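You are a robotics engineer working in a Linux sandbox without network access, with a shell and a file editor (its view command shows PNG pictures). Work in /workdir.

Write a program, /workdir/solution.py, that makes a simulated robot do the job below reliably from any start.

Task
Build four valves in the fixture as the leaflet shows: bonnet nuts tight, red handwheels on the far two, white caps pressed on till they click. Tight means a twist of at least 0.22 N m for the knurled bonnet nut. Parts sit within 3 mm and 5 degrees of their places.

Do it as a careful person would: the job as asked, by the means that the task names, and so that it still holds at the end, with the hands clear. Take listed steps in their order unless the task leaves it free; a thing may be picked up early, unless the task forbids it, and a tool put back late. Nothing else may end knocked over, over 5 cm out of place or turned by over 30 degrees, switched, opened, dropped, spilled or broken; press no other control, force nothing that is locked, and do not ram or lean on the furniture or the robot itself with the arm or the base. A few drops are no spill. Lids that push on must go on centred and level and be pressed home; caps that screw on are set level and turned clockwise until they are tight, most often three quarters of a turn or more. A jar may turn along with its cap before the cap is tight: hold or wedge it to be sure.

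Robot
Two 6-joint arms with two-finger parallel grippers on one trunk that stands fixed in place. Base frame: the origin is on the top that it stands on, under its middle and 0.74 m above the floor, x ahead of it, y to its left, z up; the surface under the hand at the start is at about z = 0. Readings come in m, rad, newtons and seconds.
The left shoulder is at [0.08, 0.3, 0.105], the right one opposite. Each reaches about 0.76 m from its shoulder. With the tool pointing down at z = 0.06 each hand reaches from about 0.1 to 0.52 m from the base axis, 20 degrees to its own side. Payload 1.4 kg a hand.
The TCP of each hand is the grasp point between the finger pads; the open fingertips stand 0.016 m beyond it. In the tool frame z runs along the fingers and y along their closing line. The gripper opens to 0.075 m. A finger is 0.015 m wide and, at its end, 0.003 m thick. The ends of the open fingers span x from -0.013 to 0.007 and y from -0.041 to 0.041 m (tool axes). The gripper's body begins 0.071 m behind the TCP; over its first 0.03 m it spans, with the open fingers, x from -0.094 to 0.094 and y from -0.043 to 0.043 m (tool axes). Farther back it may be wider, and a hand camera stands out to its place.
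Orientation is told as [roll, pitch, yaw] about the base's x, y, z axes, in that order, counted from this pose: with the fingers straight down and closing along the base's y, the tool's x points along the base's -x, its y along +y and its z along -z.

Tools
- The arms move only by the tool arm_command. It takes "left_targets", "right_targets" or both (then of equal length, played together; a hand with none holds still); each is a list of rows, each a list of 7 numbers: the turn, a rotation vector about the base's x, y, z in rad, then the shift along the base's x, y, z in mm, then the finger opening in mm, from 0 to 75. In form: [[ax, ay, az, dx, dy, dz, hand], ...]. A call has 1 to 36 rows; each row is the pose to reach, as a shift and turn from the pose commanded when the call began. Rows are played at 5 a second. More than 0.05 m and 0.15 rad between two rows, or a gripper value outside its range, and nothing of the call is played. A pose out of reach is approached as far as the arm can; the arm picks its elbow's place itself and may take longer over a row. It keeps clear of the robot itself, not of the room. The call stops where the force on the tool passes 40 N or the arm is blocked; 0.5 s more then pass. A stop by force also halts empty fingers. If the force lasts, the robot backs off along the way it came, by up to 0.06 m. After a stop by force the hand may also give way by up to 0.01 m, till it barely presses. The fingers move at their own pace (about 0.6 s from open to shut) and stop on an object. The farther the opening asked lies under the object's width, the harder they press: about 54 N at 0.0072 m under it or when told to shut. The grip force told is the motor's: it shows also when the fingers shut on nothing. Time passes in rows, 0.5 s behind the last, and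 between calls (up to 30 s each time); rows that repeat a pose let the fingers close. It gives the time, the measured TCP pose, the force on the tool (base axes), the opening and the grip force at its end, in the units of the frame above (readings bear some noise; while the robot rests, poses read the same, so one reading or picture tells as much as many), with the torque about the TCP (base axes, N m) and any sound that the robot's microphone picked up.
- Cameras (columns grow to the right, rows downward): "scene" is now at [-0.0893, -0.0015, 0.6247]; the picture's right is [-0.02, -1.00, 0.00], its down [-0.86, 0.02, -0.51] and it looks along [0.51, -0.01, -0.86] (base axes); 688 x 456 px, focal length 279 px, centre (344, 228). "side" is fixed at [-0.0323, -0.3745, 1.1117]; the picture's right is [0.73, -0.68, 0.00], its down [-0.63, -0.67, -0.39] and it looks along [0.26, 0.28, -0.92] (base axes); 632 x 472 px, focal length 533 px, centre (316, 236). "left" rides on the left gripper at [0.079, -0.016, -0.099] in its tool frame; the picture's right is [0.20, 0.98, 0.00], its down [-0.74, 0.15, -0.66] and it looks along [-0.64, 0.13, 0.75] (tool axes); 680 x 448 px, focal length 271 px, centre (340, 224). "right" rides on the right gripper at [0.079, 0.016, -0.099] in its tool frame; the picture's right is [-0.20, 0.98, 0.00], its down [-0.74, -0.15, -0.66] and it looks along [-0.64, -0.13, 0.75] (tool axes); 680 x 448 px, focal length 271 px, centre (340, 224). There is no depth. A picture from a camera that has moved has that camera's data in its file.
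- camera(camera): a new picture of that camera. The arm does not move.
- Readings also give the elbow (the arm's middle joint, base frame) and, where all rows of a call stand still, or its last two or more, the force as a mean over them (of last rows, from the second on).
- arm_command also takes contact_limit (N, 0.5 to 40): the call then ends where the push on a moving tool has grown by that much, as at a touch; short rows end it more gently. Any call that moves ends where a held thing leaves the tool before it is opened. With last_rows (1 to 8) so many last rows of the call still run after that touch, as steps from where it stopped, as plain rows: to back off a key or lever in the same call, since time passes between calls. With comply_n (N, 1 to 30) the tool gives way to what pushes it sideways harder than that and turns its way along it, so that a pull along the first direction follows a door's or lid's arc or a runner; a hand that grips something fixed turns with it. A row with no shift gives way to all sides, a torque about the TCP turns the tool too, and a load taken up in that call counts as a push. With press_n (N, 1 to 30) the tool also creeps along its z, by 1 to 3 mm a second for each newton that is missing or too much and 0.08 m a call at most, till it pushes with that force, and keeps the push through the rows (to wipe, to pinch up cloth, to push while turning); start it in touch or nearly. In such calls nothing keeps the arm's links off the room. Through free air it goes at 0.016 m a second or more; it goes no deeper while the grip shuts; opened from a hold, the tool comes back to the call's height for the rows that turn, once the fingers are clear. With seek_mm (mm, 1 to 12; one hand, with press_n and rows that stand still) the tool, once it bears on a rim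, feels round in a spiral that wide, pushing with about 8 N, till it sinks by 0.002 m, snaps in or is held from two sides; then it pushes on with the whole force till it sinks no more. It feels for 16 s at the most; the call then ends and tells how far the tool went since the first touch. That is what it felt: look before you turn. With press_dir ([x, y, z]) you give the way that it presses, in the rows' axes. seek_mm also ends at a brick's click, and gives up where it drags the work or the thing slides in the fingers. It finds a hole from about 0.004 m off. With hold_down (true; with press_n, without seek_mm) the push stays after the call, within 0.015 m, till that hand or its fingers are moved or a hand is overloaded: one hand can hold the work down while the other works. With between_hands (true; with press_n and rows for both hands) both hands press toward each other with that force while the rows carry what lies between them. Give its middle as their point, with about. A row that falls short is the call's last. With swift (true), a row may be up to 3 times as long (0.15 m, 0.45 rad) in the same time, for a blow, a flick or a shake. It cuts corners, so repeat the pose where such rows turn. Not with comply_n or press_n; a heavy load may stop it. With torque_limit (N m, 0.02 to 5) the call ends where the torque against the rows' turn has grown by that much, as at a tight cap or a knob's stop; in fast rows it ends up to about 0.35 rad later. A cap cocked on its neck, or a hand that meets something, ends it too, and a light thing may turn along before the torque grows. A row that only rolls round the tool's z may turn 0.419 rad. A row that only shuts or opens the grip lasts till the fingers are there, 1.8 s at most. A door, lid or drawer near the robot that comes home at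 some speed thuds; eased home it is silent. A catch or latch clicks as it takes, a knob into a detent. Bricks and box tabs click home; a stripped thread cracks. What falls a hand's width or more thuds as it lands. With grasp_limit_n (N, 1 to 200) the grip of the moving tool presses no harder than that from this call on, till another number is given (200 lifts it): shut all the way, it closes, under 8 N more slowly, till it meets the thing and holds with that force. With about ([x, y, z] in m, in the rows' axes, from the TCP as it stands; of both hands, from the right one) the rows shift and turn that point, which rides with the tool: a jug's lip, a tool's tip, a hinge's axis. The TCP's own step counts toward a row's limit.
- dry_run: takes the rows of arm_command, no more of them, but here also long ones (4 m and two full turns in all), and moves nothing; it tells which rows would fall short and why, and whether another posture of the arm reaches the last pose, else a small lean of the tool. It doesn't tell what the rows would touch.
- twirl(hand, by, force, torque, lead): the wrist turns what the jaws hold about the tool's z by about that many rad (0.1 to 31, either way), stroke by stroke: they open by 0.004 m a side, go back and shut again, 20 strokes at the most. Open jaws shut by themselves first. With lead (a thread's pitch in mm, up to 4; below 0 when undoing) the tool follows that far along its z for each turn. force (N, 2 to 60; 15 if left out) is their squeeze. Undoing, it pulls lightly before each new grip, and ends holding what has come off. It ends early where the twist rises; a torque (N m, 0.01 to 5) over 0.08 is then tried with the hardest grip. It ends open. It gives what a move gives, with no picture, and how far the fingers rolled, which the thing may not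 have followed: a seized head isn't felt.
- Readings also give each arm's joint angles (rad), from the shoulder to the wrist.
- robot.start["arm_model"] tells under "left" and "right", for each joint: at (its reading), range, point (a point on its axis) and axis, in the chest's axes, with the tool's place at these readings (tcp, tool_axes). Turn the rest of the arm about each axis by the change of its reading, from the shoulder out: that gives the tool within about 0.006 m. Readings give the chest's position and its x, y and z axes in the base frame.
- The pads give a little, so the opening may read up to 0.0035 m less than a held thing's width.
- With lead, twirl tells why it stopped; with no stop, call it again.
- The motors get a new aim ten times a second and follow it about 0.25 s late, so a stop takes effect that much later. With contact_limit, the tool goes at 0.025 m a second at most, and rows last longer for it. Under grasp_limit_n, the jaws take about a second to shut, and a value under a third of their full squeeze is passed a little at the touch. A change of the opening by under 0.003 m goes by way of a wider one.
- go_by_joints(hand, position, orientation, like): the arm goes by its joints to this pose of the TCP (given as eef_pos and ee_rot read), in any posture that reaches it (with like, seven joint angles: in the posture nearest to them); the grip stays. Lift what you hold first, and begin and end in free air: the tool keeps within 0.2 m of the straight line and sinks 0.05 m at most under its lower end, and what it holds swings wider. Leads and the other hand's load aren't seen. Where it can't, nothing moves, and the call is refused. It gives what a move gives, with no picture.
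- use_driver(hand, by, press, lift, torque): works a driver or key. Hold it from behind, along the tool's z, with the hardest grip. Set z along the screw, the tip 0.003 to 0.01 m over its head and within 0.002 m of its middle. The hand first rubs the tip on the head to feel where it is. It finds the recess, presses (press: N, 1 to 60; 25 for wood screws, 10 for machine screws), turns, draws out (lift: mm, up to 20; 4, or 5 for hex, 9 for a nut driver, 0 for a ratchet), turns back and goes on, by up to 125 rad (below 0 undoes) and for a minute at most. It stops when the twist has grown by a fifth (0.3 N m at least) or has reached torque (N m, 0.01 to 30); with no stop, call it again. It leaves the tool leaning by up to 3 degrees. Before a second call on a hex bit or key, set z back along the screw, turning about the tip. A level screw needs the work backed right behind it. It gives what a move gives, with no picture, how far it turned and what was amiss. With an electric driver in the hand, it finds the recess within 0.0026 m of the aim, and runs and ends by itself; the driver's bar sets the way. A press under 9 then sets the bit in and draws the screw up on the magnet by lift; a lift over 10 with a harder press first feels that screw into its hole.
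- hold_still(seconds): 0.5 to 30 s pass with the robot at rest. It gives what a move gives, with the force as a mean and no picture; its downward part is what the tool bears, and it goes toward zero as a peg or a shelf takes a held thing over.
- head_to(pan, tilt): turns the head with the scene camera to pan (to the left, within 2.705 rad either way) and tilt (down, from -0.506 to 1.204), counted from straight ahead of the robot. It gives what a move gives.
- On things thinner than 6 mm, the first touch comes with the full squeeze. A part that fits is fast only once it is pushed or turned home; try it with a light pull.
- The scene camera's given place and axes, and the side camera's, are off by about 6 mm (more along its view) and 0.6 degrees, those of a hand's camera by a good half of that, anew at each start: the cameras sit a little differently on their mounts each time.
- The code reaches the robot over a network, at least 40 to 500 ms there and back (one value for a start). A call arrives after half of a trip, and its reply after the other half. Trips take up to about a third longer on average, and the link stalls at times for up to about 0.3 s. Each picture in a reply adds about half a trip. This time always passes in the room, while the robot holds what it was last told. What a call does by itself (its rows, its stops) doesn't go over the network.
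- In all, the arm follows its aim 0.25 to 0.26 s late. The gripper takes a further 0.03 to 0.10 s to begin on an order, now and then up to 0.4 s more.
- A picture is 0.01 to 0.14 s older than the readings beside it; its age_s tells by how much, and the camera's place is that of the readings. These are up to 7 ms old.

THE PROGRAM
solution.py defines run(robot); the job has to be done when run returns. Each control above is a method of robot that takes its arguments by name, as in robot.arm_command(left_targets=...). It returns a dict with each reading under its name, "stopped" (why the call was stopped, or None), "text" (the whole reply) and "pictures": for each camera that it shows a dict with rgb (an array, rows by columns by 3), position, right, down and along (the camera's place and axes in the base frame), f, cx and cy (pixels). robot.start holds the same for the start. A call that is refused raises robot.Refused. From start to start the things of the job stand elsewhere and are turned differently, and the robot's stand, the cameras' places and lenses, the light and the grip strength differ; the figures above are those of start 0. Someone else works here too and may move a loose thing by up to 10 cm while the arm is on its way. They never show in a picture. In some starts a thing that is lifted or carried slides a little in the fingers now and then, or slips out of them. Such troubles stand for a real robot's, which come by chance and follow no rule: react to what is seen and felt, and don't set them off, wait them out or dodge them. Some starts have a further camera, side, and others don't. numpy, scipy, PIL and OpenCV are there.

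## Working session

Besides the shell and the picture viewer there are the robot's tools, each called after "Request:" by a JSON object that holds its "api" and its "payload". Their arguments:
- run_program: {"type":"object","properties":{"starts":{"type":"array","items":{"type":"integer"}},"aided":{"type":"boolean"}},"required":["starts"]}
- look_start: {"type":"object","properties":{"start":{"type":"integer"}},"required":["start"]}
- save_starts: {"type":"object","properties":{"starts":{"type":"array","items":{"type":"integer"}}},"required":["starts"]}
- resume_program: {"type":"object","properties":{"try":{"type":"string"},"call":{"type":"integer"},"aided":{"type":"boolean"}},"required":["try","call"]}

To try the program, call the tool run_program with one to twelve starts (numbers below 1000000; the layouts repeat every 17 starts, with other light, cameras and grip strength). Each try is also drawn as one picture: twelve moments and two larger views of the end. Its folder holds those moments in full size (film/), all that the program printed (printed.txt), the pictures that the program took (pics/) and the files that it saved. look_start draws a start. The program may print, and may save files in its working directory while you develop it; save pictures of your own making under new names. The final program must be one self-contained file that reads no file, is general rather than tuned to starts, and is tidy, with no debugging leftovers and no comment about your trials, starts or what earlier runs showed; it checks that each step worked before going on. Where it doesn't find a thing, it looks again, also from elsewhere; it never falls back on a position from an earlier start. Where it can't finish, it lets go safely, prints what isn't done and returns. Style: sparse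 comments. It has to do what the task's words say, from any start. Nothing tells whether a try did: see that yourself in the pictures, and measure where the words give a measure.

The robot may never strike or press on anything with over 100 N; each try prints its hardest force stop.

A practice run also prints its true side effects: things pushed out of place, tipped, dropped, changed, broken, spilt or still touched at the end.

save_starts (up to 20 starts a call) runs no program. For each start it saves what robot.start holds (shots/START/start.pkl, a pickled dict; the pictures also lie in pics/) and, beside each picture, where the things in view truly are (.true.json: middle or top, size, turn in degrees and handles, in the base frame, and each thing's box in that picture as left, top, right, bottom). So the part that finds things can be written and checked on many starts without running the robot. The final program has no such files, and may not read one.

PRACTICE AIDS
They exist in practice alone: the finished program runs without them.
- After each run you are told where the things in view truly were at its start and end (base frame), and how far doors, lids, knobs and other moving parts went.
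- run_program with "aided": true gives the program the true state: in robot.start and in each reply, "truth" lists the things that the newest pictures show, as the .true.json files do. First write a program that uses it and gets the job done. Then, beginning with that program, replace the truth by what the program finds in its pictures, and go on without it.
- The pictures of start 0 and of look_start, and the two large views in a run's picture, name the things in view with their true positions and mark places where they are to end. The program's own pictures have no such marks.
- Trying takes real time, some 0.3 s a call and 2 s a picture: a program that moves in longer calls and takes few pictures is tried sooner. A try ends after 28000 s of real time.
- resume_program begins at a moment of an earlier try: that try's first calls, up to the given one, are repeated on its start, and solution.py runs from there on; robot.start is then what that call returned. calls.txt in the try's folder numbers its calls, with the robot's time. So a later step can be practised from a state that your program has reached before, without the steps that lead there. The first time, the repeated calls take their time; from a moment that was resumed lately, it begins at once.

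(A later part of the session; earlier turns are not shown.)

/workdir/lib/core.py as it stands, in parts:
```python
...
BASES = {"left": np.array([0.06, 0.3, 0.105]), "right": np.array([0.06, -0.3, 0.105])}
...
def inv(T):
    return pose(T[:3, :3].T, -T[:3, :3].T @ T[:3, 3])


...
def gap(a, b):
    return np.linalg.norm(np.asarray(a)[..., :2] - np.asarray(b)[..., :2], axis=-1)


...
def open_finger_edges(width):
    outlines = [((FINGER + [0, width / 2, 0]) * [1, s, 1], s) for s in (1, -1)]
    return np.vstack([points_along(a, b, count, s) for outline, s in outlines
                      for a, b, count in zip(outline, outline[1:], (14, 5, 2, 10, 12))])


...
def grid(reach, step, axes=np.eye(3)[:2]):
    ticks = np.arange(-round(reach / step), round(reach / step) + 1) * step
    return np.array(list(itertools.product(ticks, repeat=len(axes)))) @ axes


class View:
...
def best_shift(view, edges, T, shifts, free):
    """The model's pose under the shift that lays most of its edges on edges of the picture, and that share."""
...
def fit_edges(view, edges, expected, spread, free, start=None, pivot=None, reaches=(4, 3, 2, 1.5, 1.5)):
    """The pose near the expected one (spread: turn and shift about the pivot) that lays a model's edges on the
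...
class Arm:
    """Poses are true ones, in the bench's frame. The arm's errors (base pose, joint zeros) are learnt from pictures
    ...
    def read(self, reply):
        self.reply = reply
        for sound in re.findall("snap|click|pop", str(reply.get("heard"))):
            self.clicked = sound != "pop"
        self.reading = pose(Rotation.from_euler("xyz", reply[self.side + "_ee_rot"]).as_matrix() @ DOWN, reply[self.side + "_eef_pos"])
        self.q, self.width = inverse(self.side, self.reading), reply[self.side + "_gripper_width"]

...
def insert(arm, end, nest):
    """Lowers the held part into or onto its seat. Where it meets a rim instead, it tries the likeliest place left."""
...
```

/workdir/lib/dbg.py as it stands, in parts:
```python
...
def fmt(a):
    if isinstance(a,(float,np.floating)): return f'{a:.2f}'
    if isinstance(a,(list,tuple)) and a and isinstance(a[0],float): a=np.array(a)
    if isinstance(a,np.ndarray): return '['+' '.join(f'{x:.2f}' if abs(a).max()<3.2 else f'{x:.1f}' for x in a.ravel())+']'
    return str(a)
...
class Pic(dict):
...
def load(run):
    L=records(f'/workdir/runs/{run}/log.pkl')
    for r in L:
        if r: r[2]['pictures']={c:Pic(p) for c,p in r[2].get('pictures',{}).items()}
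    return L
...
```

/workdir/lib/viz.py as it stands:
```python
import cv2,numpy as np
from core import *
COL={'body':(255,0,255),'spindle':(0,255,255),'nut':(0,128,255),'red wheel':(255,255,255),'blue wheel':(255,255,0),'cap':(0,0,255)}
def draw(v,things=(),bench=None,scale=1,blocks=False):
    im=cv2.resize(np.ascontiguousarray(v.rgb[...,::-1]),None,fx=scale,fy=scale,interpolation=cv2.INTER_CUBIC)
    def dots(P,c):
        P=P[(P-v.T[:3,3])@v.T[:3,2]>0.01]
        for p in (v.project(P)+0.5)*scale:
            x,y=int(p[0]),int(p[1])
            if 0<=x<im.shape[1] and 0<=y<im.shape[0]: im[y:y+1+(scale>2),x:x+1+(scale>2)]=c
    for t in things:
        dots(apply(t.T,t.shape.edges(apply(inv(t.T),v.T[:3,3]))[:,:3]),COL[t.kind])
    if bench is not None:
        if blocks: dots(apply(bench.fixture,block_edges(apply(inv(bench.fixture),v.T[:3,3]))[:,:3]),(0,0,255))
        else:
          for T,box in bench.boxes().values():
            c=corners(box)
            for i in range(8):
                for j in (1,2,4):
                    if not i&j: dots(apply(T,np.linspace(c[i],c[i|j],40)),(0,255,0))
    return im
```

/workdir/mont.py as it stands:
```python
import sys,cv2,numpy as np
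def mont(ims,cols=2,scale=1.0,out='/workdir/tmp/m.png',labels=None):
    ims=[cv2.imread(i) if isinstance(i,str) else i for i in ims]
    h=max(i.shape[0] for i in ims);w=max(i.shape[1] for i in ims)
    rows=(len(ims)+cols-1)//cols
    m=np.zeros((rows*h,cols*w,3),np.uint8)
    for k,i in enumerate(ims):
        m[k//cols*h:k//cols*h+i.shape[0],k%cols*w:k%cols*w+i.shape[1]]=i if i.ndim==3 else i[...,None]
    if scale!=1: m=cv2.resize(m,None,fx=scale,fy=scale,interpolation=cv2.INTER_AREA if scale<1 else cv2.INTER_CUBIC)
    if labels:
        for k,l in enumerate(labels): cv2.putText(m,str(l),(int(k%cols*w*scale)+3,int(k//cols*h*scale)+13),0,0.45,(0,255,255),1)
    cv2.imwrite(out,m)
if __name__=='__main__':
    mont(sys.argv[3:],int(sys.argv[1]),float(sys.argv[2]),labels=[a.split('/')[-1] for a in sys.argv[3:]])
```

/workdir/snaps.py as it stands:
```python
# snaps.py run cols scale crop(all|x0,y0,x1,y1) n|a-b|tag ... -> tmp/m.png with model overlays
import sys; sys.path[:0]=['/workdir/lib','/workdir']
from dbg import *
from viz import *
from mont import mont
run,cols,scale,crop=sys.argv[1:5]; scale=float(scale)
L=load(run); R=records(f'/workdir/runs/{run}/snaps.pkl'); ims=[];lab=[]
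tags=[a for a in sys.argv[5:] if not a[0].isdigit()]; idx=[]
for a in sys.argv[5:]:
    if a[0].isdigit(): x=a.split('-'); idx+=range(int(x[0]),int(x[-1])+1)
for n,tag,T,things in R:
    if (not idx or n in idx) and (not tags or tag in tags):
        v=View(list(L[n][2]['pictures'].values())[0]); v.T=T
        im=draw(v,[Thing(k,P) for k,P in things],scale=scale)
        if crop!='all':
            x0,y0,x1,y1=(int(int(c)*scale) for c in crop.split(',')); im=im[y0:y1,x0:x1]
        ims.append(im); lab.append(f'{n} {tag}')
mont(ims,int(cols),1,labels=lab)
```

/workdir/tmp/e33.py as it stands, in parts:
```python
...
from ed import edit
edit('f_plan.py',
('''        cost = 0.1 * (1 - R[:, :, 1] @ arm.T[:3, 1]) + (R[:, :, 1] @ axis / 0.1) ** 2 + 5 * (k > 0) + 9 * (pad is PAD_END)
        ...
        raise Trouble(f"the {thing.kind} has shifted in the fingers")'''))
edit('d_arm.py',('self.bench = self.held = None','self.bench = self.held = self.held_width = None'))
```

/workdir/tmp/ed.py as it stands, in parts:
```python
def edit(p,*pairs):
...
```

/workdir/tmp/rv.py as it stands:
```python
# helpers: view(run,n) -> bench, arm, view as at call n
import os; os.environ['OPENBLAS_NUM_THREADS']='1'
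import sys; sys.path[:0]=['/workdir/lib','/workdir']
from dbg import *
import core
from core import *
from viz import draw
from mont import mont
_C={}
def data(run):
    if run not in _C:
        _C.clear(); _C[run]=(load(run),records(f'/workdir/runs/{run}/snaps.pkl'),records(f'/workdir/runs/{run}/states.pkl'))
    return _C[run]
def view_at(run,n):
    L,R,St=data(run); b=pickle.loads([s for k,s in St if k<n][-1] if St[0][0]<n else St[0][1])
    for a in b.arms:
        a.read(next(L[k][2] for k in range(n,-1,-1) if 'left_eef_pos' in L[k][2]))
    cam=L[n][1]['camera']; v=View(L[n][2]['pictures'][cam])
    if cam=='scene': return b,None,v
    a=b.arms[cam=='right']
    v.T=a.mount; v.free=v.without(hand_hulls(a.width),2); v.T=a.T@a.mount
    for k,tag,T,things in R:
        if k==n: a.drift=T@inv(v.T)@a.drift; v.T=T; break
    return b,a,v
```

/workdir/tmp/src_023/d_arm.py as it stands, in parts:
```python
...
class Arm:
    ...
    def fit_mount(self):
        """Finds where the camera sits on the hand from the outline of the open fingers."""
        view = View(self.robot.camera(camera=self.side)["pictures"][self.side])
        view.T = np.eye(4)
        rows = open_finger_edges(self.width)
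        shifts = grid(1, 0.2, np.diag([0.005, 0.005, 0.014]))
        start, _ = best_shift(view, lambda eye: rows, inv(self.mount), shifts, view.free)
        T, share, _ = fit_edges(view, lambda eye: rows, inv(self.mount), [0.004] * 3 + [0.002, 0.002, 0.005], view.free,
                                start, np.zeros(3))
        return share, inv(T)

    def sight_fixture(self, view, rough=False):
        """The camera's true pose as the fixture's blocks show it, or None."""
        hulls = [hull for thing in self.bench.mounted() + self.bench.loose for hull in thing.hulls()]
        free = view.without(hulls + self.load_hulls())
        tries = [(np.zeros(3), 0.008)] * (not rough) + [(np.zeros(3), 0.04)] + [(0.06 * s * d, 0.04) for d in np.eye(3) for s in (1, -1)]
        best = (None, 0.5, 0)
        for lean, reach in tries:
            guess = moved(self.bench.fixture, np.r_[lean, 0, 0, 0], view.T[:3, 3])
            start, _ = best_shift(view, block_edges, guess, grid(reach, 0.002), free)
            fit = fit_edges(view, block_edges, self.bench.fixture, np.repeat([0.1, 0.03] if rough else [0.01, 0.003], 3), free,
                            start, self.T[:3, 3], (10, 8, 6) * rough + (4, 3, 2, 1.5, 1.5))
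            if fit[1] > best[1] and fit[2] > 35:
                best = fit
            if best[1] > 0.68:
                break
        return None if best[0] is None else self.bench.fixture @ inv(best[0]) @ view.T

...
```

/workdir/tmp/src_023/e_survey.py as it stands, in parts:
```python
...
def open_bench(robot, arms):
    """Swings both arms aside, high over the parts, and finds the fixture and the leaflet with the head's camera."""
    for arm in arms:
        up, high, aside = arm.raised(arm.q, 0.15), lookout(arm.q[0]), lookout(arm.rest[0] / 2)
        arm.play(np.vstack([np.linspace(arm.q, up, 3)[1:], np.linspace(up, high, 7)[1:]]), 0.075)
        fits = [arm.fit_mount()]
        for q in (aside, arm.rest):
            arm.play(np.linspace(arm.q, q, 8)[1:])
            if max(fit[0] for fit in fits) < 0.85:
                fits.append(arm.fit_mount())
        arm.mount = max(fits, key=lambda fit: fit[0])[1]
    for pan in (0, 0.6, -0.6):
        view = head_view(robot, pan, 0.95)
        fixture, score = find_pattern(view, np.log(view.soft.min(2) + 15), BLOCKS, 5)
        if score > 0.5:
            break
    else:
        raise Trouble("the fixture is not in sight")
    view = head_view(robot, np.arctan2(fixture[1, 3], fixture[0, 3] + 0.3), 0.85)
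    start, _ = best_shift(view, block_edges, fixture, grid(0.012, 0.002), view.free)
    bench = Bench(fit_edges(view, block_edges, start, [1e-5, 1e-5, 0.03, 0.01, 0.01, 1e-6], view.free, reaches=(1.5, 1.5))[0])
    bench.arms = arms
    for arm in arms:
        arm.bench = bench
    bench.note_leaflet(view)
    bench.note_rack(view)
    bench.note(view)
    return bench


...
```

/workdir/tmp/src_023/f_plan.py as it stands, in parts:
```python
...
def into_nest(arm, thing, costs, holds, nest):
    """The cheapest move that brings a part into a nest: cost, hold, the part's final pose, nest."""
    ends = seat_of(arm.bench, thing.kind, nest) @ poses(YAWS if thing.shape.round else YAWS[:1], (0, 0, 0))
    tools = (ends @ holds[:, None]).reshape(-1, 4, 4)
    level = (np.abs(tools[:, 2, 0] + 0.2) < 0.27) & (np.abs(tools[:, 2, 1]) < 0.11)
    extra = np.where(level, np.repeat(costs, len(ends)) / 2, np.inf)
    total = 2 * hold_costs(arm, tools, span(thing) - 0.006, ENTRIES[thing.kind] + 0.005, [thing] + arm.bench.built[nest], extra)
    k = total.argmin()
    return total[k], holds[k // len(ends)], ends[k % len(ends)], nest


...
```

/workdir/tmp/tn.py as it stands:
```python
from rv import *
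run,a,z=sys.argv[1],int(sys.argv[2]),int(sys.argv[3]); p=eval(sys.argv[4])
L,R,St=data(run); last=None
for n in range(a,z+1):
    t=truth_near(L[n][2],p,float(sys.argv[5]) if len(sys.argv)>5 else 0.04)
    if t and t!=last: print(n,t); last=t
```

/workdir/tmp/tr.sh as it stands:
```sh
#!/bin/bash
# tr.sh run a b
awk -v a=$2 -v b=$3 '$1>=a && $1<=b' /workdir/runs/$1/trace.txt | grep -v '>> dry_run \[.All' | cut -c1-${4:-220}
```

View /workdir/tmp/m.png

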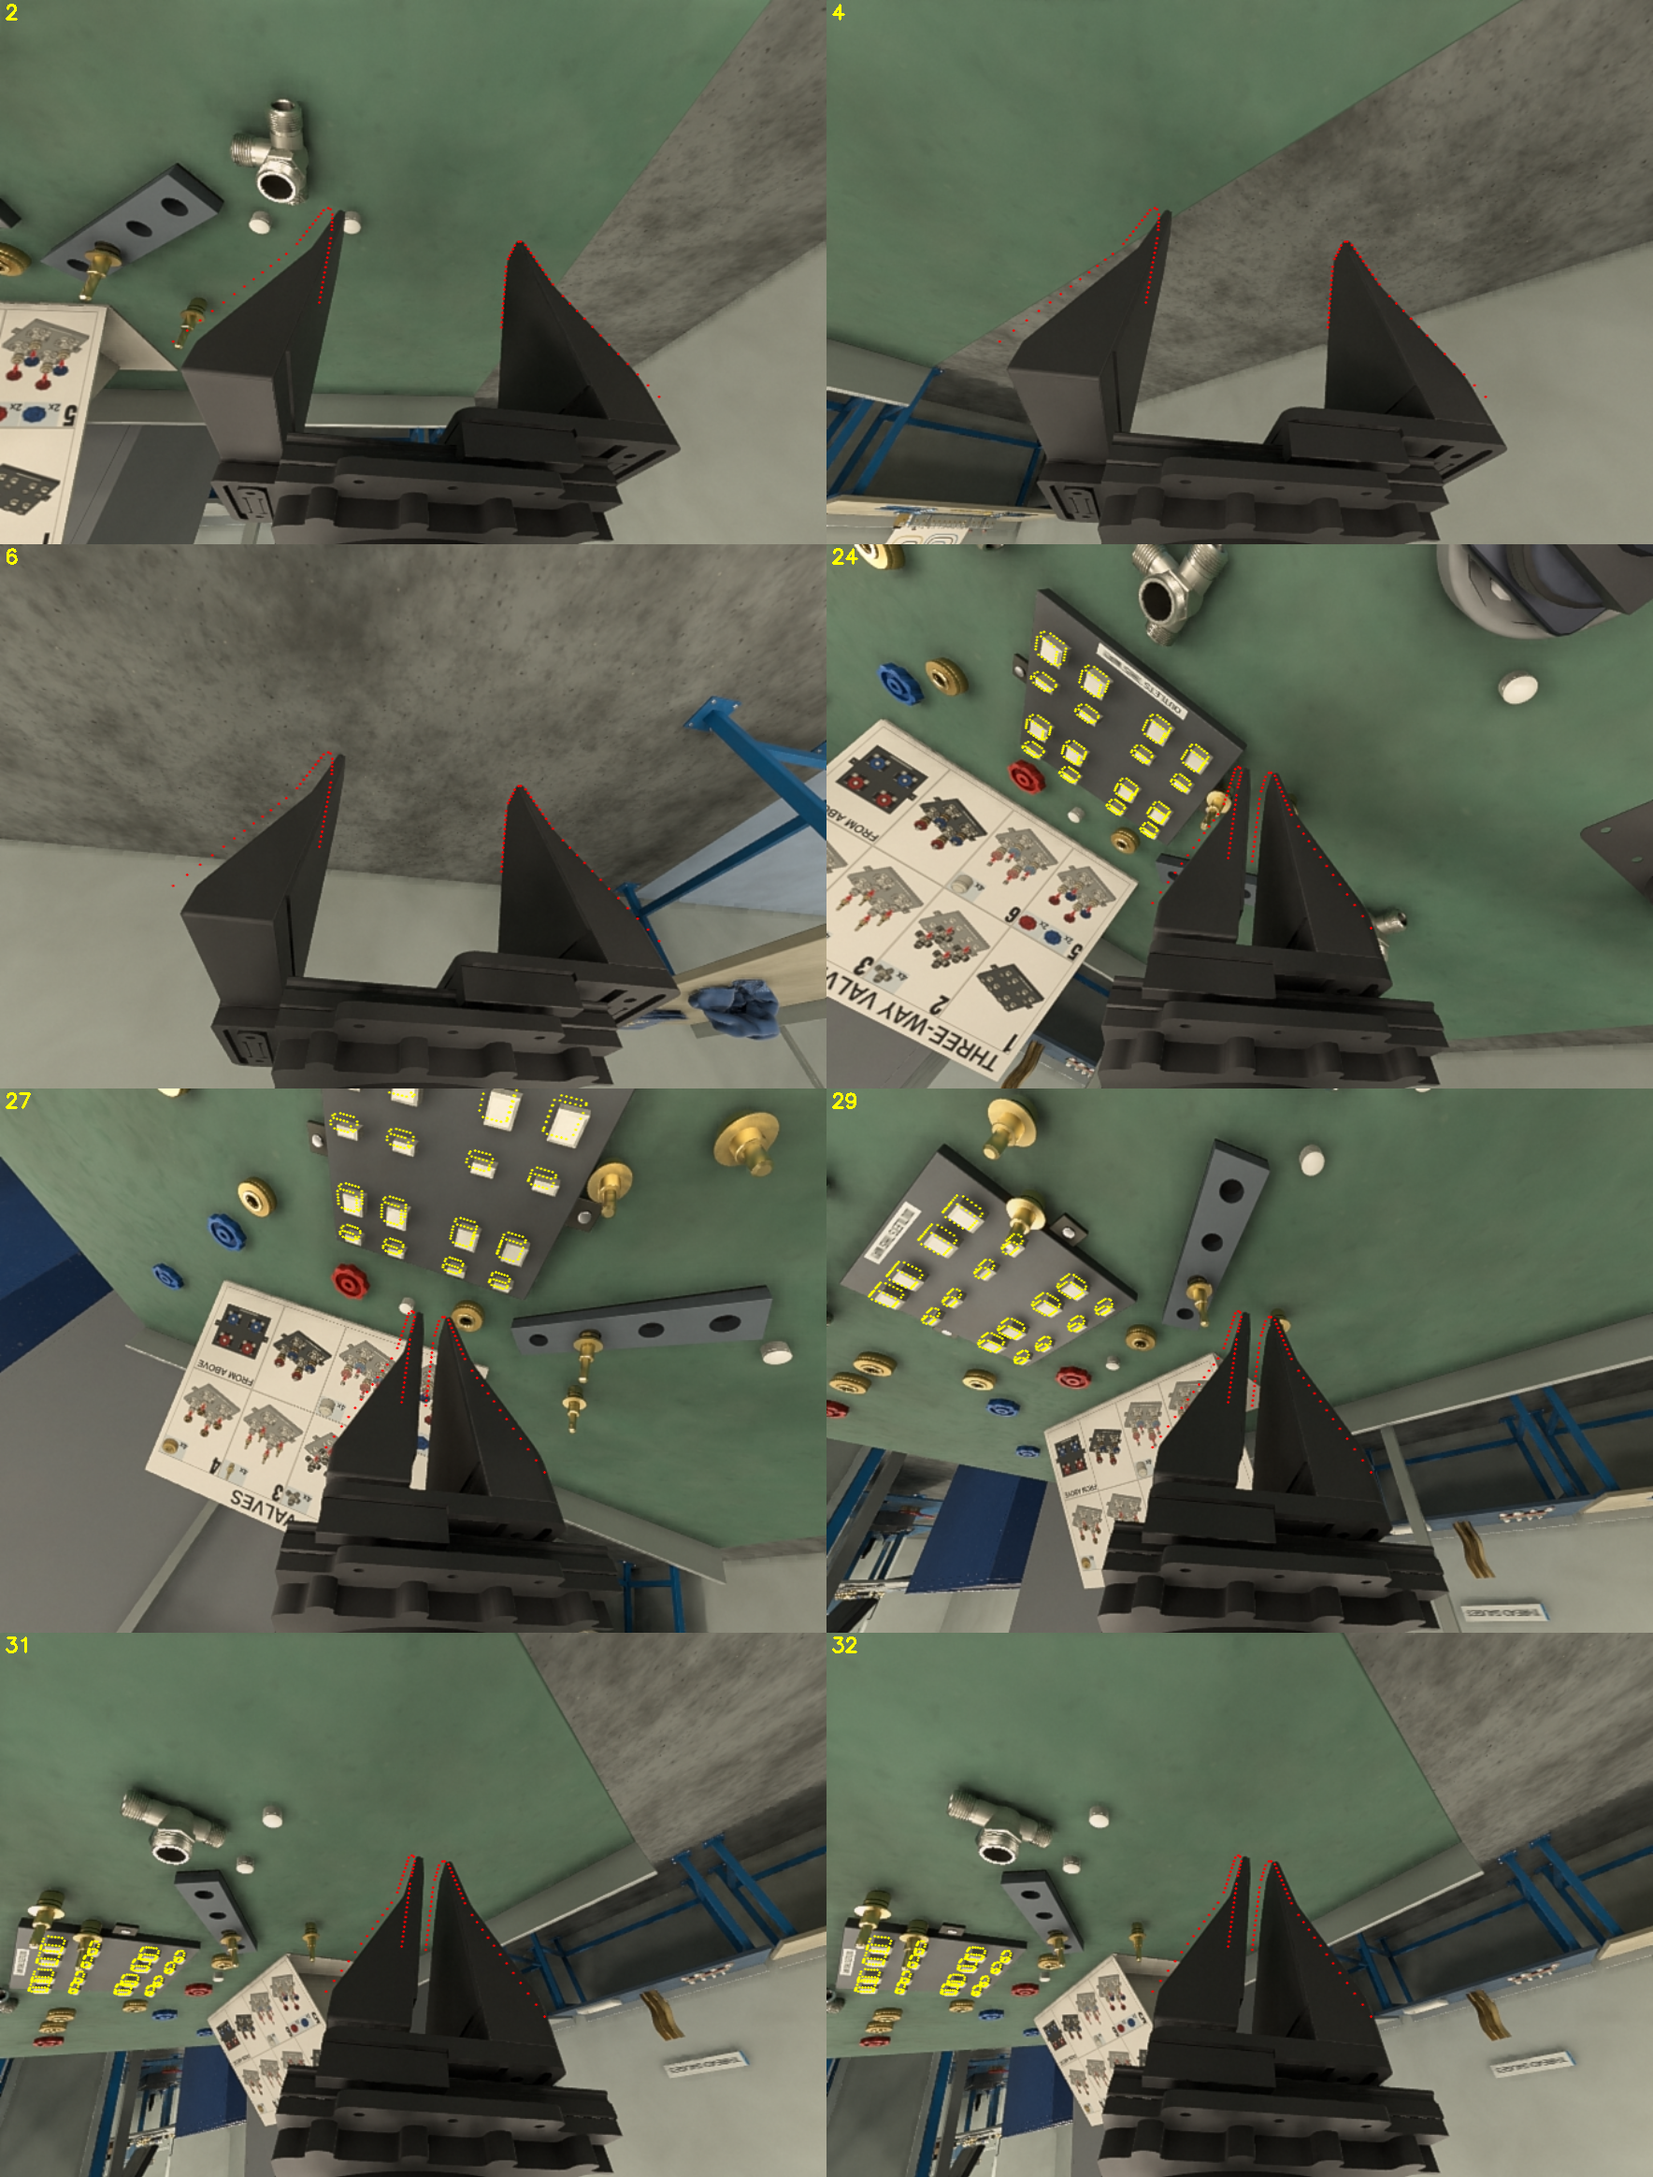

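```bash
cd /workdir; sed -n 140,320p src/b_vis.py
```

```text
                   (2, 15, 16.4, 24.5), (2, 13.9, 24.5, 37.4), (2, 12.8, 37.4, 38.6)],
                  [(1, 6.7, -38.1, 1), (1, 6.7, 38.1, -1), (0, 6.7, -36.8, 1), (2, 10.2, 38.6, -1), (2, 10.2, 38.6, -1),
                   (1, 11.5, -36.8, 0), (1, 11.5, 36.8, 0), (0, 11.5, -35.5, 0), (2, 13.9, 37.4, 0)],
                  [(2, 34, 28), (0, -30, 23), (1, -29, 23), (1, 29, 23)], [(46, 0), (82, 0), (122, 135), (122, -135)]),
    "spindle": Shape([(2, 9.1, 0, 21.5), (2, 13.1, 21.5, 23.6), (2, 6.3, 23.6, 40), (2, 3.9, 40, 61.6), (2, 2.7, 61.6, 64)],
                     [(2, 9.1, 0.7, 0), (2, 13.1, 23.6, 0), (2, 6.0, 40, 0), (2, 3.9, 61.6, 0), (2, 2.7, 64, 0)],
                     [(2, 37, 12.6)], [(78, 0), (103, 0)]),
    "nut": Shape([(2, 17.9, 0, 15.3), (2, 10.8, 15.3, 18)],
                 [(2, 17.9, 15.3, 0), (2, 10.2, 18, 0), (2, 7.1, 18, 0), (2, 14.3, 0, 0), (2, 17.6, 0, 0)],
                 [(2, 12.5, 36.5)], [(90, 0)], (0, 13, 16)),
    "red wheel": WHEEL,
    "blue wheel": WHEEL,
    "cap": Shape([(2, 7.5, 0, 1), (2, 8.5, 1, 13.2), (2, 3, 13.2, 14.4)], [(2, 8.5, 13.2, 0), (2, 8.5, 1, 0), (2, 4.2, 0, 1)],
                 [(2, 13, 17)], [(90, 0)], (0, 2.5, 6)),
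}

# ---------------------------------------------------------------- pictures


def sample(image, pixels, how=cv2.INTER_LINEAR):
    pixels = np.clip(pixels, -9999, 9999).astype(np.float32)
    if pixels.ndim == 2:
        return sample(image, pixels[None], how)[0] if len(pixels) else image[0, :0]
    return cv2.remap(image, pixels[..., 0], pixels[..., 1], how)


def disc(radius):
    return cv2.getStructuringElement(cv2.MORPH_ELLIPSE, (2 * radius + 1,) * 2)


def grid(reach, step, axes=np.eye(3)[:2]):
    ticks = np.arange(-round(reach / step), round(reach / step) + 1) * step
    return np.array(list(itertools.product(ticks, repeat=len(axes)))) @ axes


class View:
    def __init__(self, picture):
        self.rgb = np.ascontiguousarray(picture["rgb"])
        self.f, self.centre = picture["f"], np.array([picture["cx"], picture["cy"]]) - 0.5
        axes = np.array([picture["right"], picture["down"], picture["along"]]).T
        self.T = pose(turn(turn_of(axes)), picture["position"])
        self.soft = cv2.GaussianBlur(self.rgb.astype(np.float32), (0, 0), 0.7)
        light = np.log(cv2.GaussianBlur(self.soft, (0, 0), 1.0) + 20)
        self.slopes = [cv2.Sobel(light, -1, 1, 0) / 8, cv2.Sobel(light, -1, 0, 1) / 8]
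        self.free = np.zeros(self.rgb.shape[:2], np.uint8)
        self.free[3:-3, 3:-3] = 1

    def project(self, points):
        local = (points - self.T[:3, 3]) @ self.T[:3, :3]
        return local[..., :2] / np.maximum(local[..., 2:], 0.004) * self.f + self.centre

    def on_level(self, pixels, z):
        flat = (np.asarray(pixels, float) - self.centre) / self.f
        rays = np.concatenate([flat, np.ones_like(flat[..., :1])], -1) @ self.T[:3, :3].T
        return self.T[:3, 3] + rays * (z - self.T[2, 3]) / np.minimum(rays[..., 2:], -0.01)

    def cover(self, hulls, grow=0):
        mask = np.zeros_like(self.free)
        for hull in hulls:
            depth = (hull - self.T[:3, 3]) @ self.T[:3, 2] - 0.02
            front = depth > 0
            if front.any():
                share = depth[front, None] / (depth[front, None] - depth[~front])
                cuts = hull[front, None] + share[..., None] * (hull[~front] - hull[front, None])
                pixels = self.project(np.vstack([hull[front], cuts.reshape(-1, 3)]))
                cv2.fillConvexPoly(mask, cv2.convexHull((pixels * 16).astype(np.int32)), 1, shift=4)
        return cv2.dilate(mask, disc(grow)) if grow else mask

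    def without(self, hulls, grow=3):
        return self.free & (1 - self.cover(hulls, grow))

    def colours(self):
        """Masks by hue, measured against the green mat so that a colour cast cancels."""
        light = np.log(cv2.GaussianBlur(self.soft, (0, 0), 0.6) + 8)
        red, blue = light[..., 0] - light[..., 1], light[..., 2] - light[..., 1]
        green = (red < -0.1) & (blue < 0) & (red + blue < -0.28) & (red + blue > -0.55)
        mat = [np.median(c[green][::7]) for c in (red, blue, light[..., 1])] if green.sum() > 3000 else (-0.24, -0.14, 4.8)
        red, blue, bright = red - mat[0], blue - mat[1], light.min(2) - mat[2]
        masks = {"red": (red > 0.65) & (blue > -0.2), "blue": (blue > 0.38) & (red < 0.02)}
        masks["mat"] = (red + 0.4 * blue < 0.11) & (np.abs(blue) < 0.15) & (bright > -1.3)
        masks["brass"] = (red - blue > 0.3) & (blue < -0.07) & (red > 0.07) & ~masks["red"]
        glint = (bright > 0.25) & (blue < 0.6 * red) & ~masks["mat"]
        for _ in range(8):
            masks["brass"] |= glint & (cv2.dilate(masks["brass"].astype(np.uint8), disc(1)) > 0)
        coloured = cv2.dilate((masks["red"] | masks["blue"] | masks["brass"]).astype(np.uint8), disc(2)) > 0
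        masks["grey"] = ~(masks["mat"] | coloured)
        masks["white"], masks["dark"] = masks["grey"] & (bright > 0.1), bright < -0.7
        masks["slate"] = masks["grey"] & (blue - 0.4 * red > 0.06)
        masks["pale"], mirrored = masks["grey"].copy(), (red + 0.4 * blue > 0.055) & ~coloured
        for _ in range(int(1 / self.T[2, 3])):
            masks["pale"] |= mirrored & (cv2.dilate(masks["pale"].astype(np.uint8), disc(1)) > 0)
        return {name: mask.astype(np.uint8) for name, mask in masks.items()}

    def plain(self, mask):
        """Wide areas of a mask without contrast, such as the bare table, the plate and the rack."""
        light = cv2.GaussianBlur(self.soft.mean(2), (0, 0), 1.2) + 30
        calm = cv2.dilate(light, disc(2)) < 1.1 * cv2.erode(light, disc(2))
        _, labels, stats, _ = cv2.connectedComponentsWithStats(cv2.erode(mask & calm, disc(1)), connectivity=4)
        wide = np.r_[False, stats[1:, 4] > (0.025 * self.f / self.T[2, 3]) ** 2]
        return cv2.dilate(wide[labels].astype(np.uint8), disc(5))


def shown_edges(view, edges, T, free):
    rows = edges(apply(inv(T), view.T[:3, 3]))
    points = apply(T, rows[:, :3])
    pixels = view.project(points)
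    along = unit(view.project(points + rows[:, 3:6] @ T[:3, :3].T * 1e-5) - pixels)
    keep = sample(free, pixels, cv2.INTER_NEAREST) > 0
    return points[keep], pixels[keep], (along[:, ::-1] * [1, -1])[keep], rows[keep, 6]


def best_shift(view, edges, T, shifts, free):
    """The model's pose under the shift that lays most of its edges on edges of the picture, and that share."""
    points, _, normals, signs = shown_edges(view, edges, T, np.ones_like(free))
    if len(points) < 10:
        return T, 0.0
    step = 1 + len(points) // 200
    pixels, (nx, ny), signs = view.project(points[::step] + shifts[:, None]), normals[::step].T[:, :, None], signs[::step]
    gx, gy = (sample(slope, pixels) for slope in view.slopes)
    across = gx * nx + gy * ny
    strength = np.where(signs == 0, (across ** 2).sum(2), np.maximum(across.sum(2) * signs, 0) ** 2 / 3)
    match = (strength / ((gx ** 2 + gy ** 2).sum(2) + 0.04 ** 2)) ** 2
    seen = sample(free, pixels, cv2.INTER_NEAREST)
    scores = (match * seen).sum(1) / (seen.sum(1) + 0.1 * seen.shape[1])
    return pose(p=shifts[scores.argmax()]) @ T, scores.max()


def nearest_edges(view, pixels, normals, signs, reach):
    """Offset along each normal to the likeliest edge of the picture, and that edge's contrast."""
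    steps = np.arange(-reach - 0.75, reach + 0.76, 0.25)
    profile = sample(view.soft, pixels[:, None] + normals[:, None] * steps[:, None], cv2.INTER_CUBIC)
    jump = profile[:, 4:] - profile[:, :-4]
    strength = np.where(signs[:, None] == 0, np.linalg.norm(jump, axis=2), jump.sum(2) * signs[:, None] / 3 ** 0.5)
    before, here, after, steps = strength[:, :-2], strength[:, 1:-1], strength[:, 2:], steps[3:-3]
    peaks = np.where((here >= before) & (here > after) & (here > 4), here, 0)
    k = (np.arange(len(pixels)), (np.sqrt(peaks) * np.exp(-0.5 * (steps / reach) ** 2)).argmax(1))
    bend = np.minimum(before[k] - 2 * here[k] + after[k], -1e-6)
    return steps[k[1]] + 0.25 * np.clip(0.5 * (before[k] - after[k]) / bend, -1, 1), peaks[k]


def fit_edges(view, edges, expected, spread, free, start=None, pivot=None, reaches=(4, 3, 2, 1.5, 1.5)):
    """The pose near the expected one (spread: turn and shift about the pivot) that lays a model's edges on the
    picture's, with the share and the number of edge points that fit."""
    pivot = expected[:3, 3] if pivot is None else pivot
    change = np.eye(4) if start is None else start @ inv(expected)
    twist, prior = np.r_[turn_of(change[:3, :3]), apply(change, pivot) - pivot], np.diag(1 / np.square(spread))
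    for reach in reaches:
        points, pixels, normals, signs = shown_edges(view, edges, moved(expected, twist, pivot), free)
        if len(points) < 10:
            return expected, 0.0, 0
        offsets, contrast = nearest_edges(view, pixels, normals, signs, reach)
        slope = ((view.project(points + np.eye(3)[:, None] * 1e-5) - pixels) * normals).sum(2).T / 1e-5
        J, step = np.c_[np.cross(points - pivot - twist[3:], slope), slope], np.zeros(6)
        for scale in np.geomspace(reach, max(0.45, reach / 4), 5):
            weights = 2 * contrast ** 2 / (contrast ** 2 + 12.0 ** 2) / (1 + ((offsets - J @ step) / scale) ** 2) ** 2
            step = np.linalg.solve(J.T @ (J * weights[:, None]) + prior, J.T @ (weights * offsets) - prior @ twist)
        twist = np.r_[turn_of(turn(step[:3]) @ turn(twist[:3])), twist[3:] + step[3:]]
    good = (np.abs(offsets - J @ step) < 0.7) & (contrast > 5)
    return moved(expected, twist, pivot), good.mean(), good.sum()


def find_pattern(view, image, boxes, surround):
    """Where, seen from above, the image is highest on the boxes' tops and low round them; and how well that matches."""
    cell = 0.003
    xs, ys = np.arange(-0.1, 0.8, cell), np.arange(-0.85, 0.85, cell)
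    level = np.full((len(xs), len(ys)), 0.75 * boxes[0, 1, 2] + 0.25 * boxes[0, 0, 2])
    plan = sample(image.astype(np.float32), view.project(np.stack([*np.meshgrid(xs, ys, indexing="ij"), level], -1)))
    plan += np.random.default_rng(0).normal(0, 0.02, plan.shape).astype(np.float32) - cv2.GaussianBlur(plan, (0, 0), surround)
    patch, best = grid(40 * cell, cell, np.eye(2)).reshape(81, 81, 1, 2), (None, -1.0)
    for yaw in np.radians(np.arange(-90, 91, 3.0)):
        local = patch @ rot_z(yaw)[:2, :2]
        pattern = ((local > boxes[:, 0, :2] - 0.001) & (local < boxes[:, 1, :2] + 0.001)).all(3).any(2).astype(np.float32)
        pattern = cv2.GaussianBlur(pattern, (0, 0), 0.7) - cv2.GaussianBlur(pattern, (0, 0), surround)
        _, score, _, (j, i) = cv2.minMaxLoc(cv2.matchTemplate(plan, pattern, cv2.TM_CCOEFF_NORMED))
        if score > best[1]:
            best = pose(rot_z(yaw), [xs[i + 40], ys[j + 40], 0]), score
    return best
```

```bash
cd /workdir/tmp; cat > k3.py <<'EOF'
from rv import *
import glob
out=[]
for d in sorted(glob.glob('/workdir/runs/02[23]_*')+glob.glob('/workdir/runs/01[579]_*')):
    run=d.split('/')[-1]
    L=[]
    with open(d+'/log.pkl','rb') as f:
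        for k in range(20): L.append(pickle.load(f))
    for side in BASES:
        class Rb: start=L[0][2]
        a=Arm(Rb,side)
        for n,(name,kw,o) in enumerate(L):
            if name=='head_to': break
            if name=='arm_command': a.read(o)
            if name=='camera' and kw['camera']==side: out.append((run,side,n,a.told_mount,a.width,dict(o['pictures'][side])))
pickle.dump(out,open('mounts.pkl','wb')); print(len(out))
EOF
python3 k3.py; cat > k4.py <<'EOF'
from rv import *
def fit(view,mount,width,shifts,spread):
    rows=open_finger_edges(width)
    start,sc=best_shift(view,lambda eye:rows,inv(mount),shifts,view.free)
    T,share,_=fit_edges(view,lambda eye:rows,inv(mount),spread,view.free,start,np.zeros(3))
    return share,(inv(mount)@inv(T))[:3,3]*1000
for run,side,n,m,w,p in pickle.load(open('mounts.pkl','rb')):
    v=View(Pic(p)); v.T=np.eye(4)
    a=fit(v,m,w,grid(1,0.2,np.diag([0.005,0.005,0.014])),[0.004]*3+[0.002,0.002,0.005])
    t0=time.time()
    b=fit(v,m,w,grid(1,0.1,np.diag([0.009,0.009,0.022])),[0.004]*3+[0.0025,0.0025,0.006])
    if a[0]<0.9 or np.abs(a[1]-b[1]).max()>0.4: print(run,side,n,'%.2f'%a[0],fmt(a[1]),'%.2f'%b[0],fmt(b[1]),'%.1fs'%(time.time()-t0))
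EOF
python3 k4.py
```

```text
128
015_start1 right 6 0.90 [-1.10 0.45 -2.55] 0.88 [-1.14 0.46 -2.56] 0.2s
015_start12 left 2 0.88 [0.68 -0.61 1.71] 0.88 [0.72 -0.64 1.68] 0.1s
015_start3 right 6 0.88 [-0.2 0.2 -5.2] 0.88 [-0.2 0.2 -5.2] 0.2s
015_start4 right 6 0.86 [-1.5 0.1 -10.2] 0.86 [-1.6 0.1 -10.2] 0.2s
015_start5 left 2 0.88 [-1.42 0.54 2.93] 0.85 [-1.48 0.56 2.96] 0.2s
015_start7 right 6 0.86 [-1.94 -0.56 -1.66] 0.87 [-2.00 -0.57 -1.68] 0.2s
017_start12 left 2 0.88 [0.68 -0.61 1.71] 0.88 [0.72 -0.64 1.68] 0.2s
017_start14 left 2 0.87 [2.2 3.7 -5.9] 0.87 [2.3 3.8 -5.9] 0.2s
017_start3 right 6 0.90 [-0.2 0.2 -5.2] 0.90 [-0.2 0.2 -5.2] 0.2s
017_start4 right 6 0.84 [-1.5 0.1 -10.2] 0.84 [-1.6 0.1 -10.2] 0.2s
017_start4 right 8 0.65 [-1.5 0.0 -9.9] 0.66 [-1.6 0.0 -10.0] 0.2s
017_start5 left 2 0.88 [-1.41 0.56 2.81] 0.87 [-1.45 0.57 2.81] 0.2s
017_start6 right 6 0.86 [1.3 1.7 -4.8] 0.85 [1.3 1.8 -4.8] 0.1s
019_start19 left 2 0.90 [1.77 -1.30 -1.28] 0.88 [1.81 -1.27 -1.29] 0.2s
019_start19 right 6 0.88 [-0.4 0.8 -4.7] 0.87 [-0.4 0.8 -4.7] 0.2s
019_start22 right 6 0.90 [1.1 -4.4 -8.4] 0.92 [1.1 -4.4 -8.4] 0.2s
019_start37 right 6 0.87 [1.15 -1.71 -1.80] 0.88 [1.16 -1.69 -1.76] 0.2s
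019_start38 right 6 0.80 [0.18 -0.36 2.87] 0.81 [0.19 -0.37 2.90] 0.2s
019_start38 right 8 0.73 [0.02 -0.68 3.09] 0.73 [0.05 -0.65 3.09] 0.2s
019_start5 left 2 0.88 [-1.41 0.56 2.81] 0.87 [-1.45 0.57 2.81] 0.2s
019_start5 right 6 0.90 [1.31 -0.43 -2.99] 0.91 [1.35 -0.45 -2.98] 0.2s
022_start20 left 2 0.88 [0.3 1.8 4.0] 0.88 [0.4 1.7 4.0] 0.3s
022_start23 left 2 0.90 [1.6 0.4 -5.7] 0.90 [1.6 0.4 -5.7] 0.2s
022_start23 right 6 0.86 [2.52 -0.03 -2.83] 0.86 [2.58 -0.03 -2.84] 0.2s
022_start25 right 6 0.90 [1.45 0.04 -0.96] 0.90 [1.51 0.03 -0.94] 0.2s
022_start31 left 2 0.87 [-0.5 2.3 -9.2] 0.85 [-0.6 2.3 -9.2] 0.2s
022_start39 left 2 0.90 [0.5 2.6 -6.3] 0.90 [0.6 2.6 -6.4] 0.3s
022_start48 left 2 0.90 [0.47 3.00 1.34] 0.90 [0.46 3.02 1.34] 0.2s
022_start56 left 2 0.86 [1.2 -1.2 4.6] 0.87 [1.2 -1.2 4.5] 0.2s
023_start53 left 2 0.87 [3.6 -2.7 -3.4] 0.88 [3.7 -2.7 -3.4] 0.2s
023_start55 right 6 0.80 [3.9 0.1 -6.9] 0.80 [4.0 0.1 -6.9] 0.2s
023_start55 right 8 0.69 [4.1 -0.3 -6.7] 0.69 [4.2 -0.3 -6.7] 0.2s
023_start58 right 6 0.90 [-3.4 0.4 4.2] 0.88 [-3.5 0.4 4.2] 0.2s
023_start65 left 2 0.90 [-2.08 -0.74 -1.54] 0.90 [-2.12 -0.74 -1.54] 0.2s
023_start67 left 2 0.47 [-5.1 -0.3 4.4] 0.99 [-7.6 0.7 -4.5] 0.2s
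023_start67 left 4 0.51 [-4.9 -0.3 4.9] 0.99 [-7.6 0.7 -4.6] 0.2s
023_start67 left 6 0.49 [-4.7 -0.4 5.7] 0.98 [-7.7 0.8 -4.5] 0.2s
```

```bash
cd /workdir; bash tmp/tr.sh 023_start67 1312 1323 | cut -c1-150; python3 snaps.py 023_start67 2 1.2 all 1316 1373 1427 1483; grep -B7 TROUBLE runs/023_start{61,78,73,60}/trace.txt | grep -v "every row" | cut -c10-260; cd tmp; python3 tn.py 023_start67 1312 1323 "(0.3,-0.465)"
```

```text
1312 FETCH right cap [297.4 -463.6 7.2]
1316 hover cap False cap [297.4 -463.6 7.2] [0.00 0.00 0.00] 0.33 tilt 0.00
1316 TROUBLE the part is not where it was seen
1323 FETCH left cap [356.3 260.5 7.3]
start61/trace.txt-83 hover body True body [498.2 80.3 24.3] [-2.30 -2.18 2.94] 0.96 tilt 0.46
start61/trace.txt-84 plan 2 [272.6 -198.5 26.6] lean 0.38 0.39 tilt 0.46 0.00
start61/trace.txt-86 close look [-0.05 -0.44 1.25] 2.89 0.59
start61/trace.txt-91 grip 27.90 [-0.18 0.36 0.50] [-0.47 0.69 -0.39 -0.66 0.11 0.37]
start61/trace.txt-92 held [-0.64 0.16 0.83] 3.58 0.01 0.65
start61/trace.txt-96 sight [-0.72 1.36 -1.99]
start61/trace.txt-96 hold 0.66 0.66  [-0.07 0.09 -0.00] [-0.00 -0.00 0.00]
start61/trace.txt:97 TROUBLE the way is out of reach

start61/trace.txt-138 hover body True body [135.3 -525.9 24.1] [0.41 -0.05 0.62] 0.95 tilt 0.44
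start61/trace.txt-139 plan 1 [369.4 -307.7 26.6] lean 0.20 0.20 tilt 0.44 0.00
start61/trace.txt-141 close look [1.44 -0.29 -0.19] -1.05 0.53
start61/trace.txt-144 grip 26.40 [0.07 0.71 -0.37] [-1.18 -0.10 0.62 -0.53 0.19 1.34]
start61/trace.txt-145 held [1.02 -0.50 -1.59] -2.05 0.01 0.55
start61/trace.txt-147    >> arm_command ['stopped in row 12 (right hand): the held thing left the tool; the commanded pose is now the measured one']
start61/trace.txt:147 TROUBLE the body slipped out of the fingers
start61/trace.txt-154 FETCH right body [202.5 -476.3 26.3]
start61/trace.txt-158 hover body False body [202.5 -476.3 26.3] [0.00 0.00 0.00] 0.86 tilt 0.36
start61/trace.txt:158 TROUBLE the part is not where it was seen

start78/trace.txt-80 hover body True body [506.8 81.8 25.1] [-3.8 -1.1 1.8] 0.98 tilt 0.27
start78/trace.txt-81 plan 2 [276.9 -194.7 26.6] lean 0.38 0.39 tilt 0.27 0.00
start78/trace.txt-83 close look [-0.94 0.14 1.65] 3.06 0.71
start78/trace.txt-85 grip 28.10 [-0.63 0.67 -1.71] [-0.47 0.68 -0.37 -0.67 0.11 0.38]
start78/trace.txt-86 held [0.18 -0.12 0.12] 3.06 0.00 0.69
start78/trace.txt-89 sight [-0.11 0.51 -0.99]
start78/trace.txt-89 hold 0.61 0.63  [-0.16 0.10 0.20] [0.00 0.00 0.00]
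start78/trace.txt:90 TROUBLE the way is out of reach

start78/trace.txt-173 sink 7.23 [1.0 0.9 -8.2] [1.60 0.30 -1.20] [-0.50 -0.21 -0.00]
start78/trace.txt-174 sink 6.14 [0.01 0.61 -1.08] [4.6 1.5 7.4] [-0.50 -0.21 -0.00]
start78/trace.txt-174 sunk [-0.64 0.70 -1.85] [-0.74 0.07 -0.77]
start78/trace.txt-178 sight [-0.63 1.04 0.29]
start78/trace.txt-178 mounted body 2 [-0.63 0.75 -2.41] 0.00 0.65 168
start78/trace.txt-178 FETCH right body [256.5 22.1 25.5]
start78/trace.txt-180 hover body False body [256.5 22.1 25.5] [0.00 0.00 0.00] 0.98 tilt 0.00
start78/trace.txt:180 TROUBLE the part is not where it was seen

start78/trace.txt-254 sight [0.07 -0.02 -0.26]
start78/trace.txt-254 mounted spindle 2 [-0.19 -0.79 -1.45] 0.00 0.81 107
start78/trace.txt-254 FETCH right spindle [408.3 153.2 32.7]
start78/trace.txt-257 hover spindle True spindle [408.3 153.2 32.7] [-3.04 0.49 0.41] 1.05 tilt 0.14
start78/trace.txt-258 plan None [160.0 0.0 0.0] lean 0.47 0.47 tilt 0.14 0.00
start78/trace.txt-261 close look [2.57 -1.76 -1.16] -0.07 0.78
start78/trace.txt-266 grip 24.60 [-1.15 -2.28 -2.43] [0.89 0.98 -0.84 -0.59 0.09 0.09]
start78/trace.txt:266 TROUBLE the fingers did not close on the spindle

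start78/trace.txt-325 hover spindle True spindle [37.1 -139.0 14.8] [-0.38 1.17 0.49] 0.87 tilt 78.16
start78/trace.txt-334 FETCH right spindle [90.1 -123.6 15.3]
start78/trace.txt-339 hover spindle False spindle [90.1 -123.6 15.3] [0.00 0.00 0.00] 0.50 tilt 78.16
start78/trace.txt:339 TROUBLE the part is not where it was seen

start73/trace.txt-96 sink 6.65 [-0.19 0.20 -0.19] [3.5 3.5 3.7] [-0.23 -0.26 -0.00]
start73/trace.txt-96 sunk [-0.37 0.85 -1.36] [-0.13 0.58 -1.17]
start73/trace.txt-100 sight [-0.19 0.36 -0.03]
start73/trace.txt-100 mounted body 3 [-1.01 0.40 -2.08] 0.00 0.74 201
start73/trace.txt-100 FETCH right body [167.1 -203.5 24.7]
start73/trace.txt-104 hover body False body [167.1 -203.5 24.7] [0.00 0.00 0.00] 1.01 tilt 0.78
start73/trace.txt:104 TROUBLE the part is not where it was seen

start60/trace.txt-275 sink 6.40 [0.21 -0.31 -2.20] [2.0 0.7 3.9] [-0.50 -0.21 -0.00]
start60/trace.txt-276 sink 6.20 [-0.20 0.10 -0.20] [1.9 0.8 5.0] [-0.50 -0.21 -0.00]
start60/trace.txt-276 sunk [0.94 0.28 -1.76] [1.07 0.13 -1.57]
start60/trace.txt-279 sight [0.02 0.38 0.12]
start60/trace.txt-279 mounted spindle 0 [-0.37 -0.39 -0.94] 0.00 0.92 121
start60/trace.txt-279 FETCH right nut [419.0 -445.3 8.7]
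start60/trace.txt-281 hover nut False nut [419.0 -445.3 8.7] [0.00 0.00 0.00] 0.98 tilt 0.14
start60/trace.txt:281 TROUBLE the part is not where it was seen
```

View /workdir/tmp/m.png

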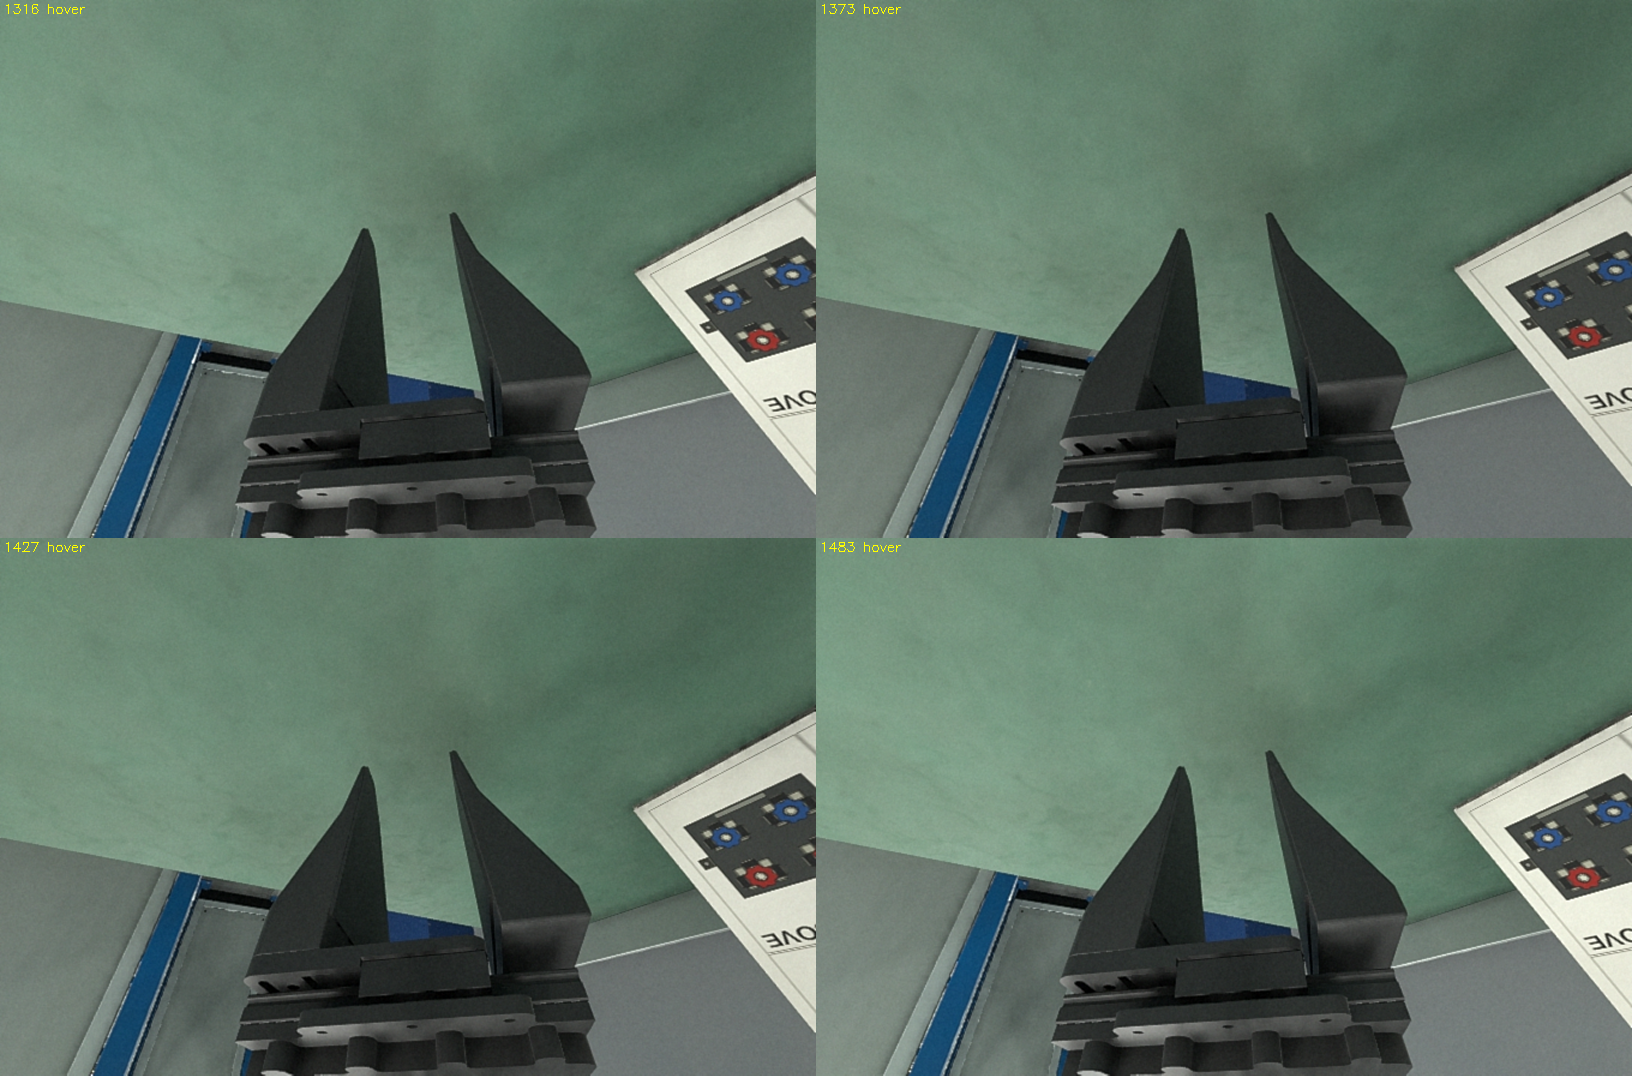

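```bash
cd /workdir; cat > tmp/e34.py <<'EOF'
import sys; sys.path.insert(0,'/workdir/tmp')
from ed import edit
edit('d_arm.py',('shifts = grid(1, 0.2, np.diag([0.005, 0.005, 0.014]))','shifts = grid(12, 1, np.diag([0.001, 0.001, 0.0022]))'),
('''        tries = [(np.zeros(3), 0.008)] * (not rough) + [(np.zeros(3), 0.04)] + [(0.06 * s * d, 0.04) for d in np.eye(3) for s in (1, -1)]
''','''        leans = sorted(grid(0.06, 0.06, np.eye(3)), key=np.linalg.norm)
        tries = [(leans[0], 0.008)] * (not rough) + [(lean, 0.04) for lean in leans[:7]] + [(1.7 * lean, 0.08) for lean in leans] * rough
'''))
edit('e_survey.py',('grid(0.012, 0.002)','grid(0.02, 0.002)'))
edit('f_plan.py',('''    level = (np.abs(tools[:, 2, 0] + 0.2) < 0.27) & (np.abs(tools[:, 2, 1]) < 0.11)
    extra = np.where(level, ''','''    handy = (np.abs(tools[:, 2, 0] + 0.2) < 0.27) & (np.abs(tools[:, 2, 1]) < 0.11) & (gap(tools[:, :3, 3], BASES[arm.side]) < 0.52)
    extra = np.where(handy, '''))
EOF
python3 tmp/e34.py; python3 build.py; ls shots
```

```text
0
1
10
11
12
13
14
15
16
2
3
4
5
6
7
8
9
```

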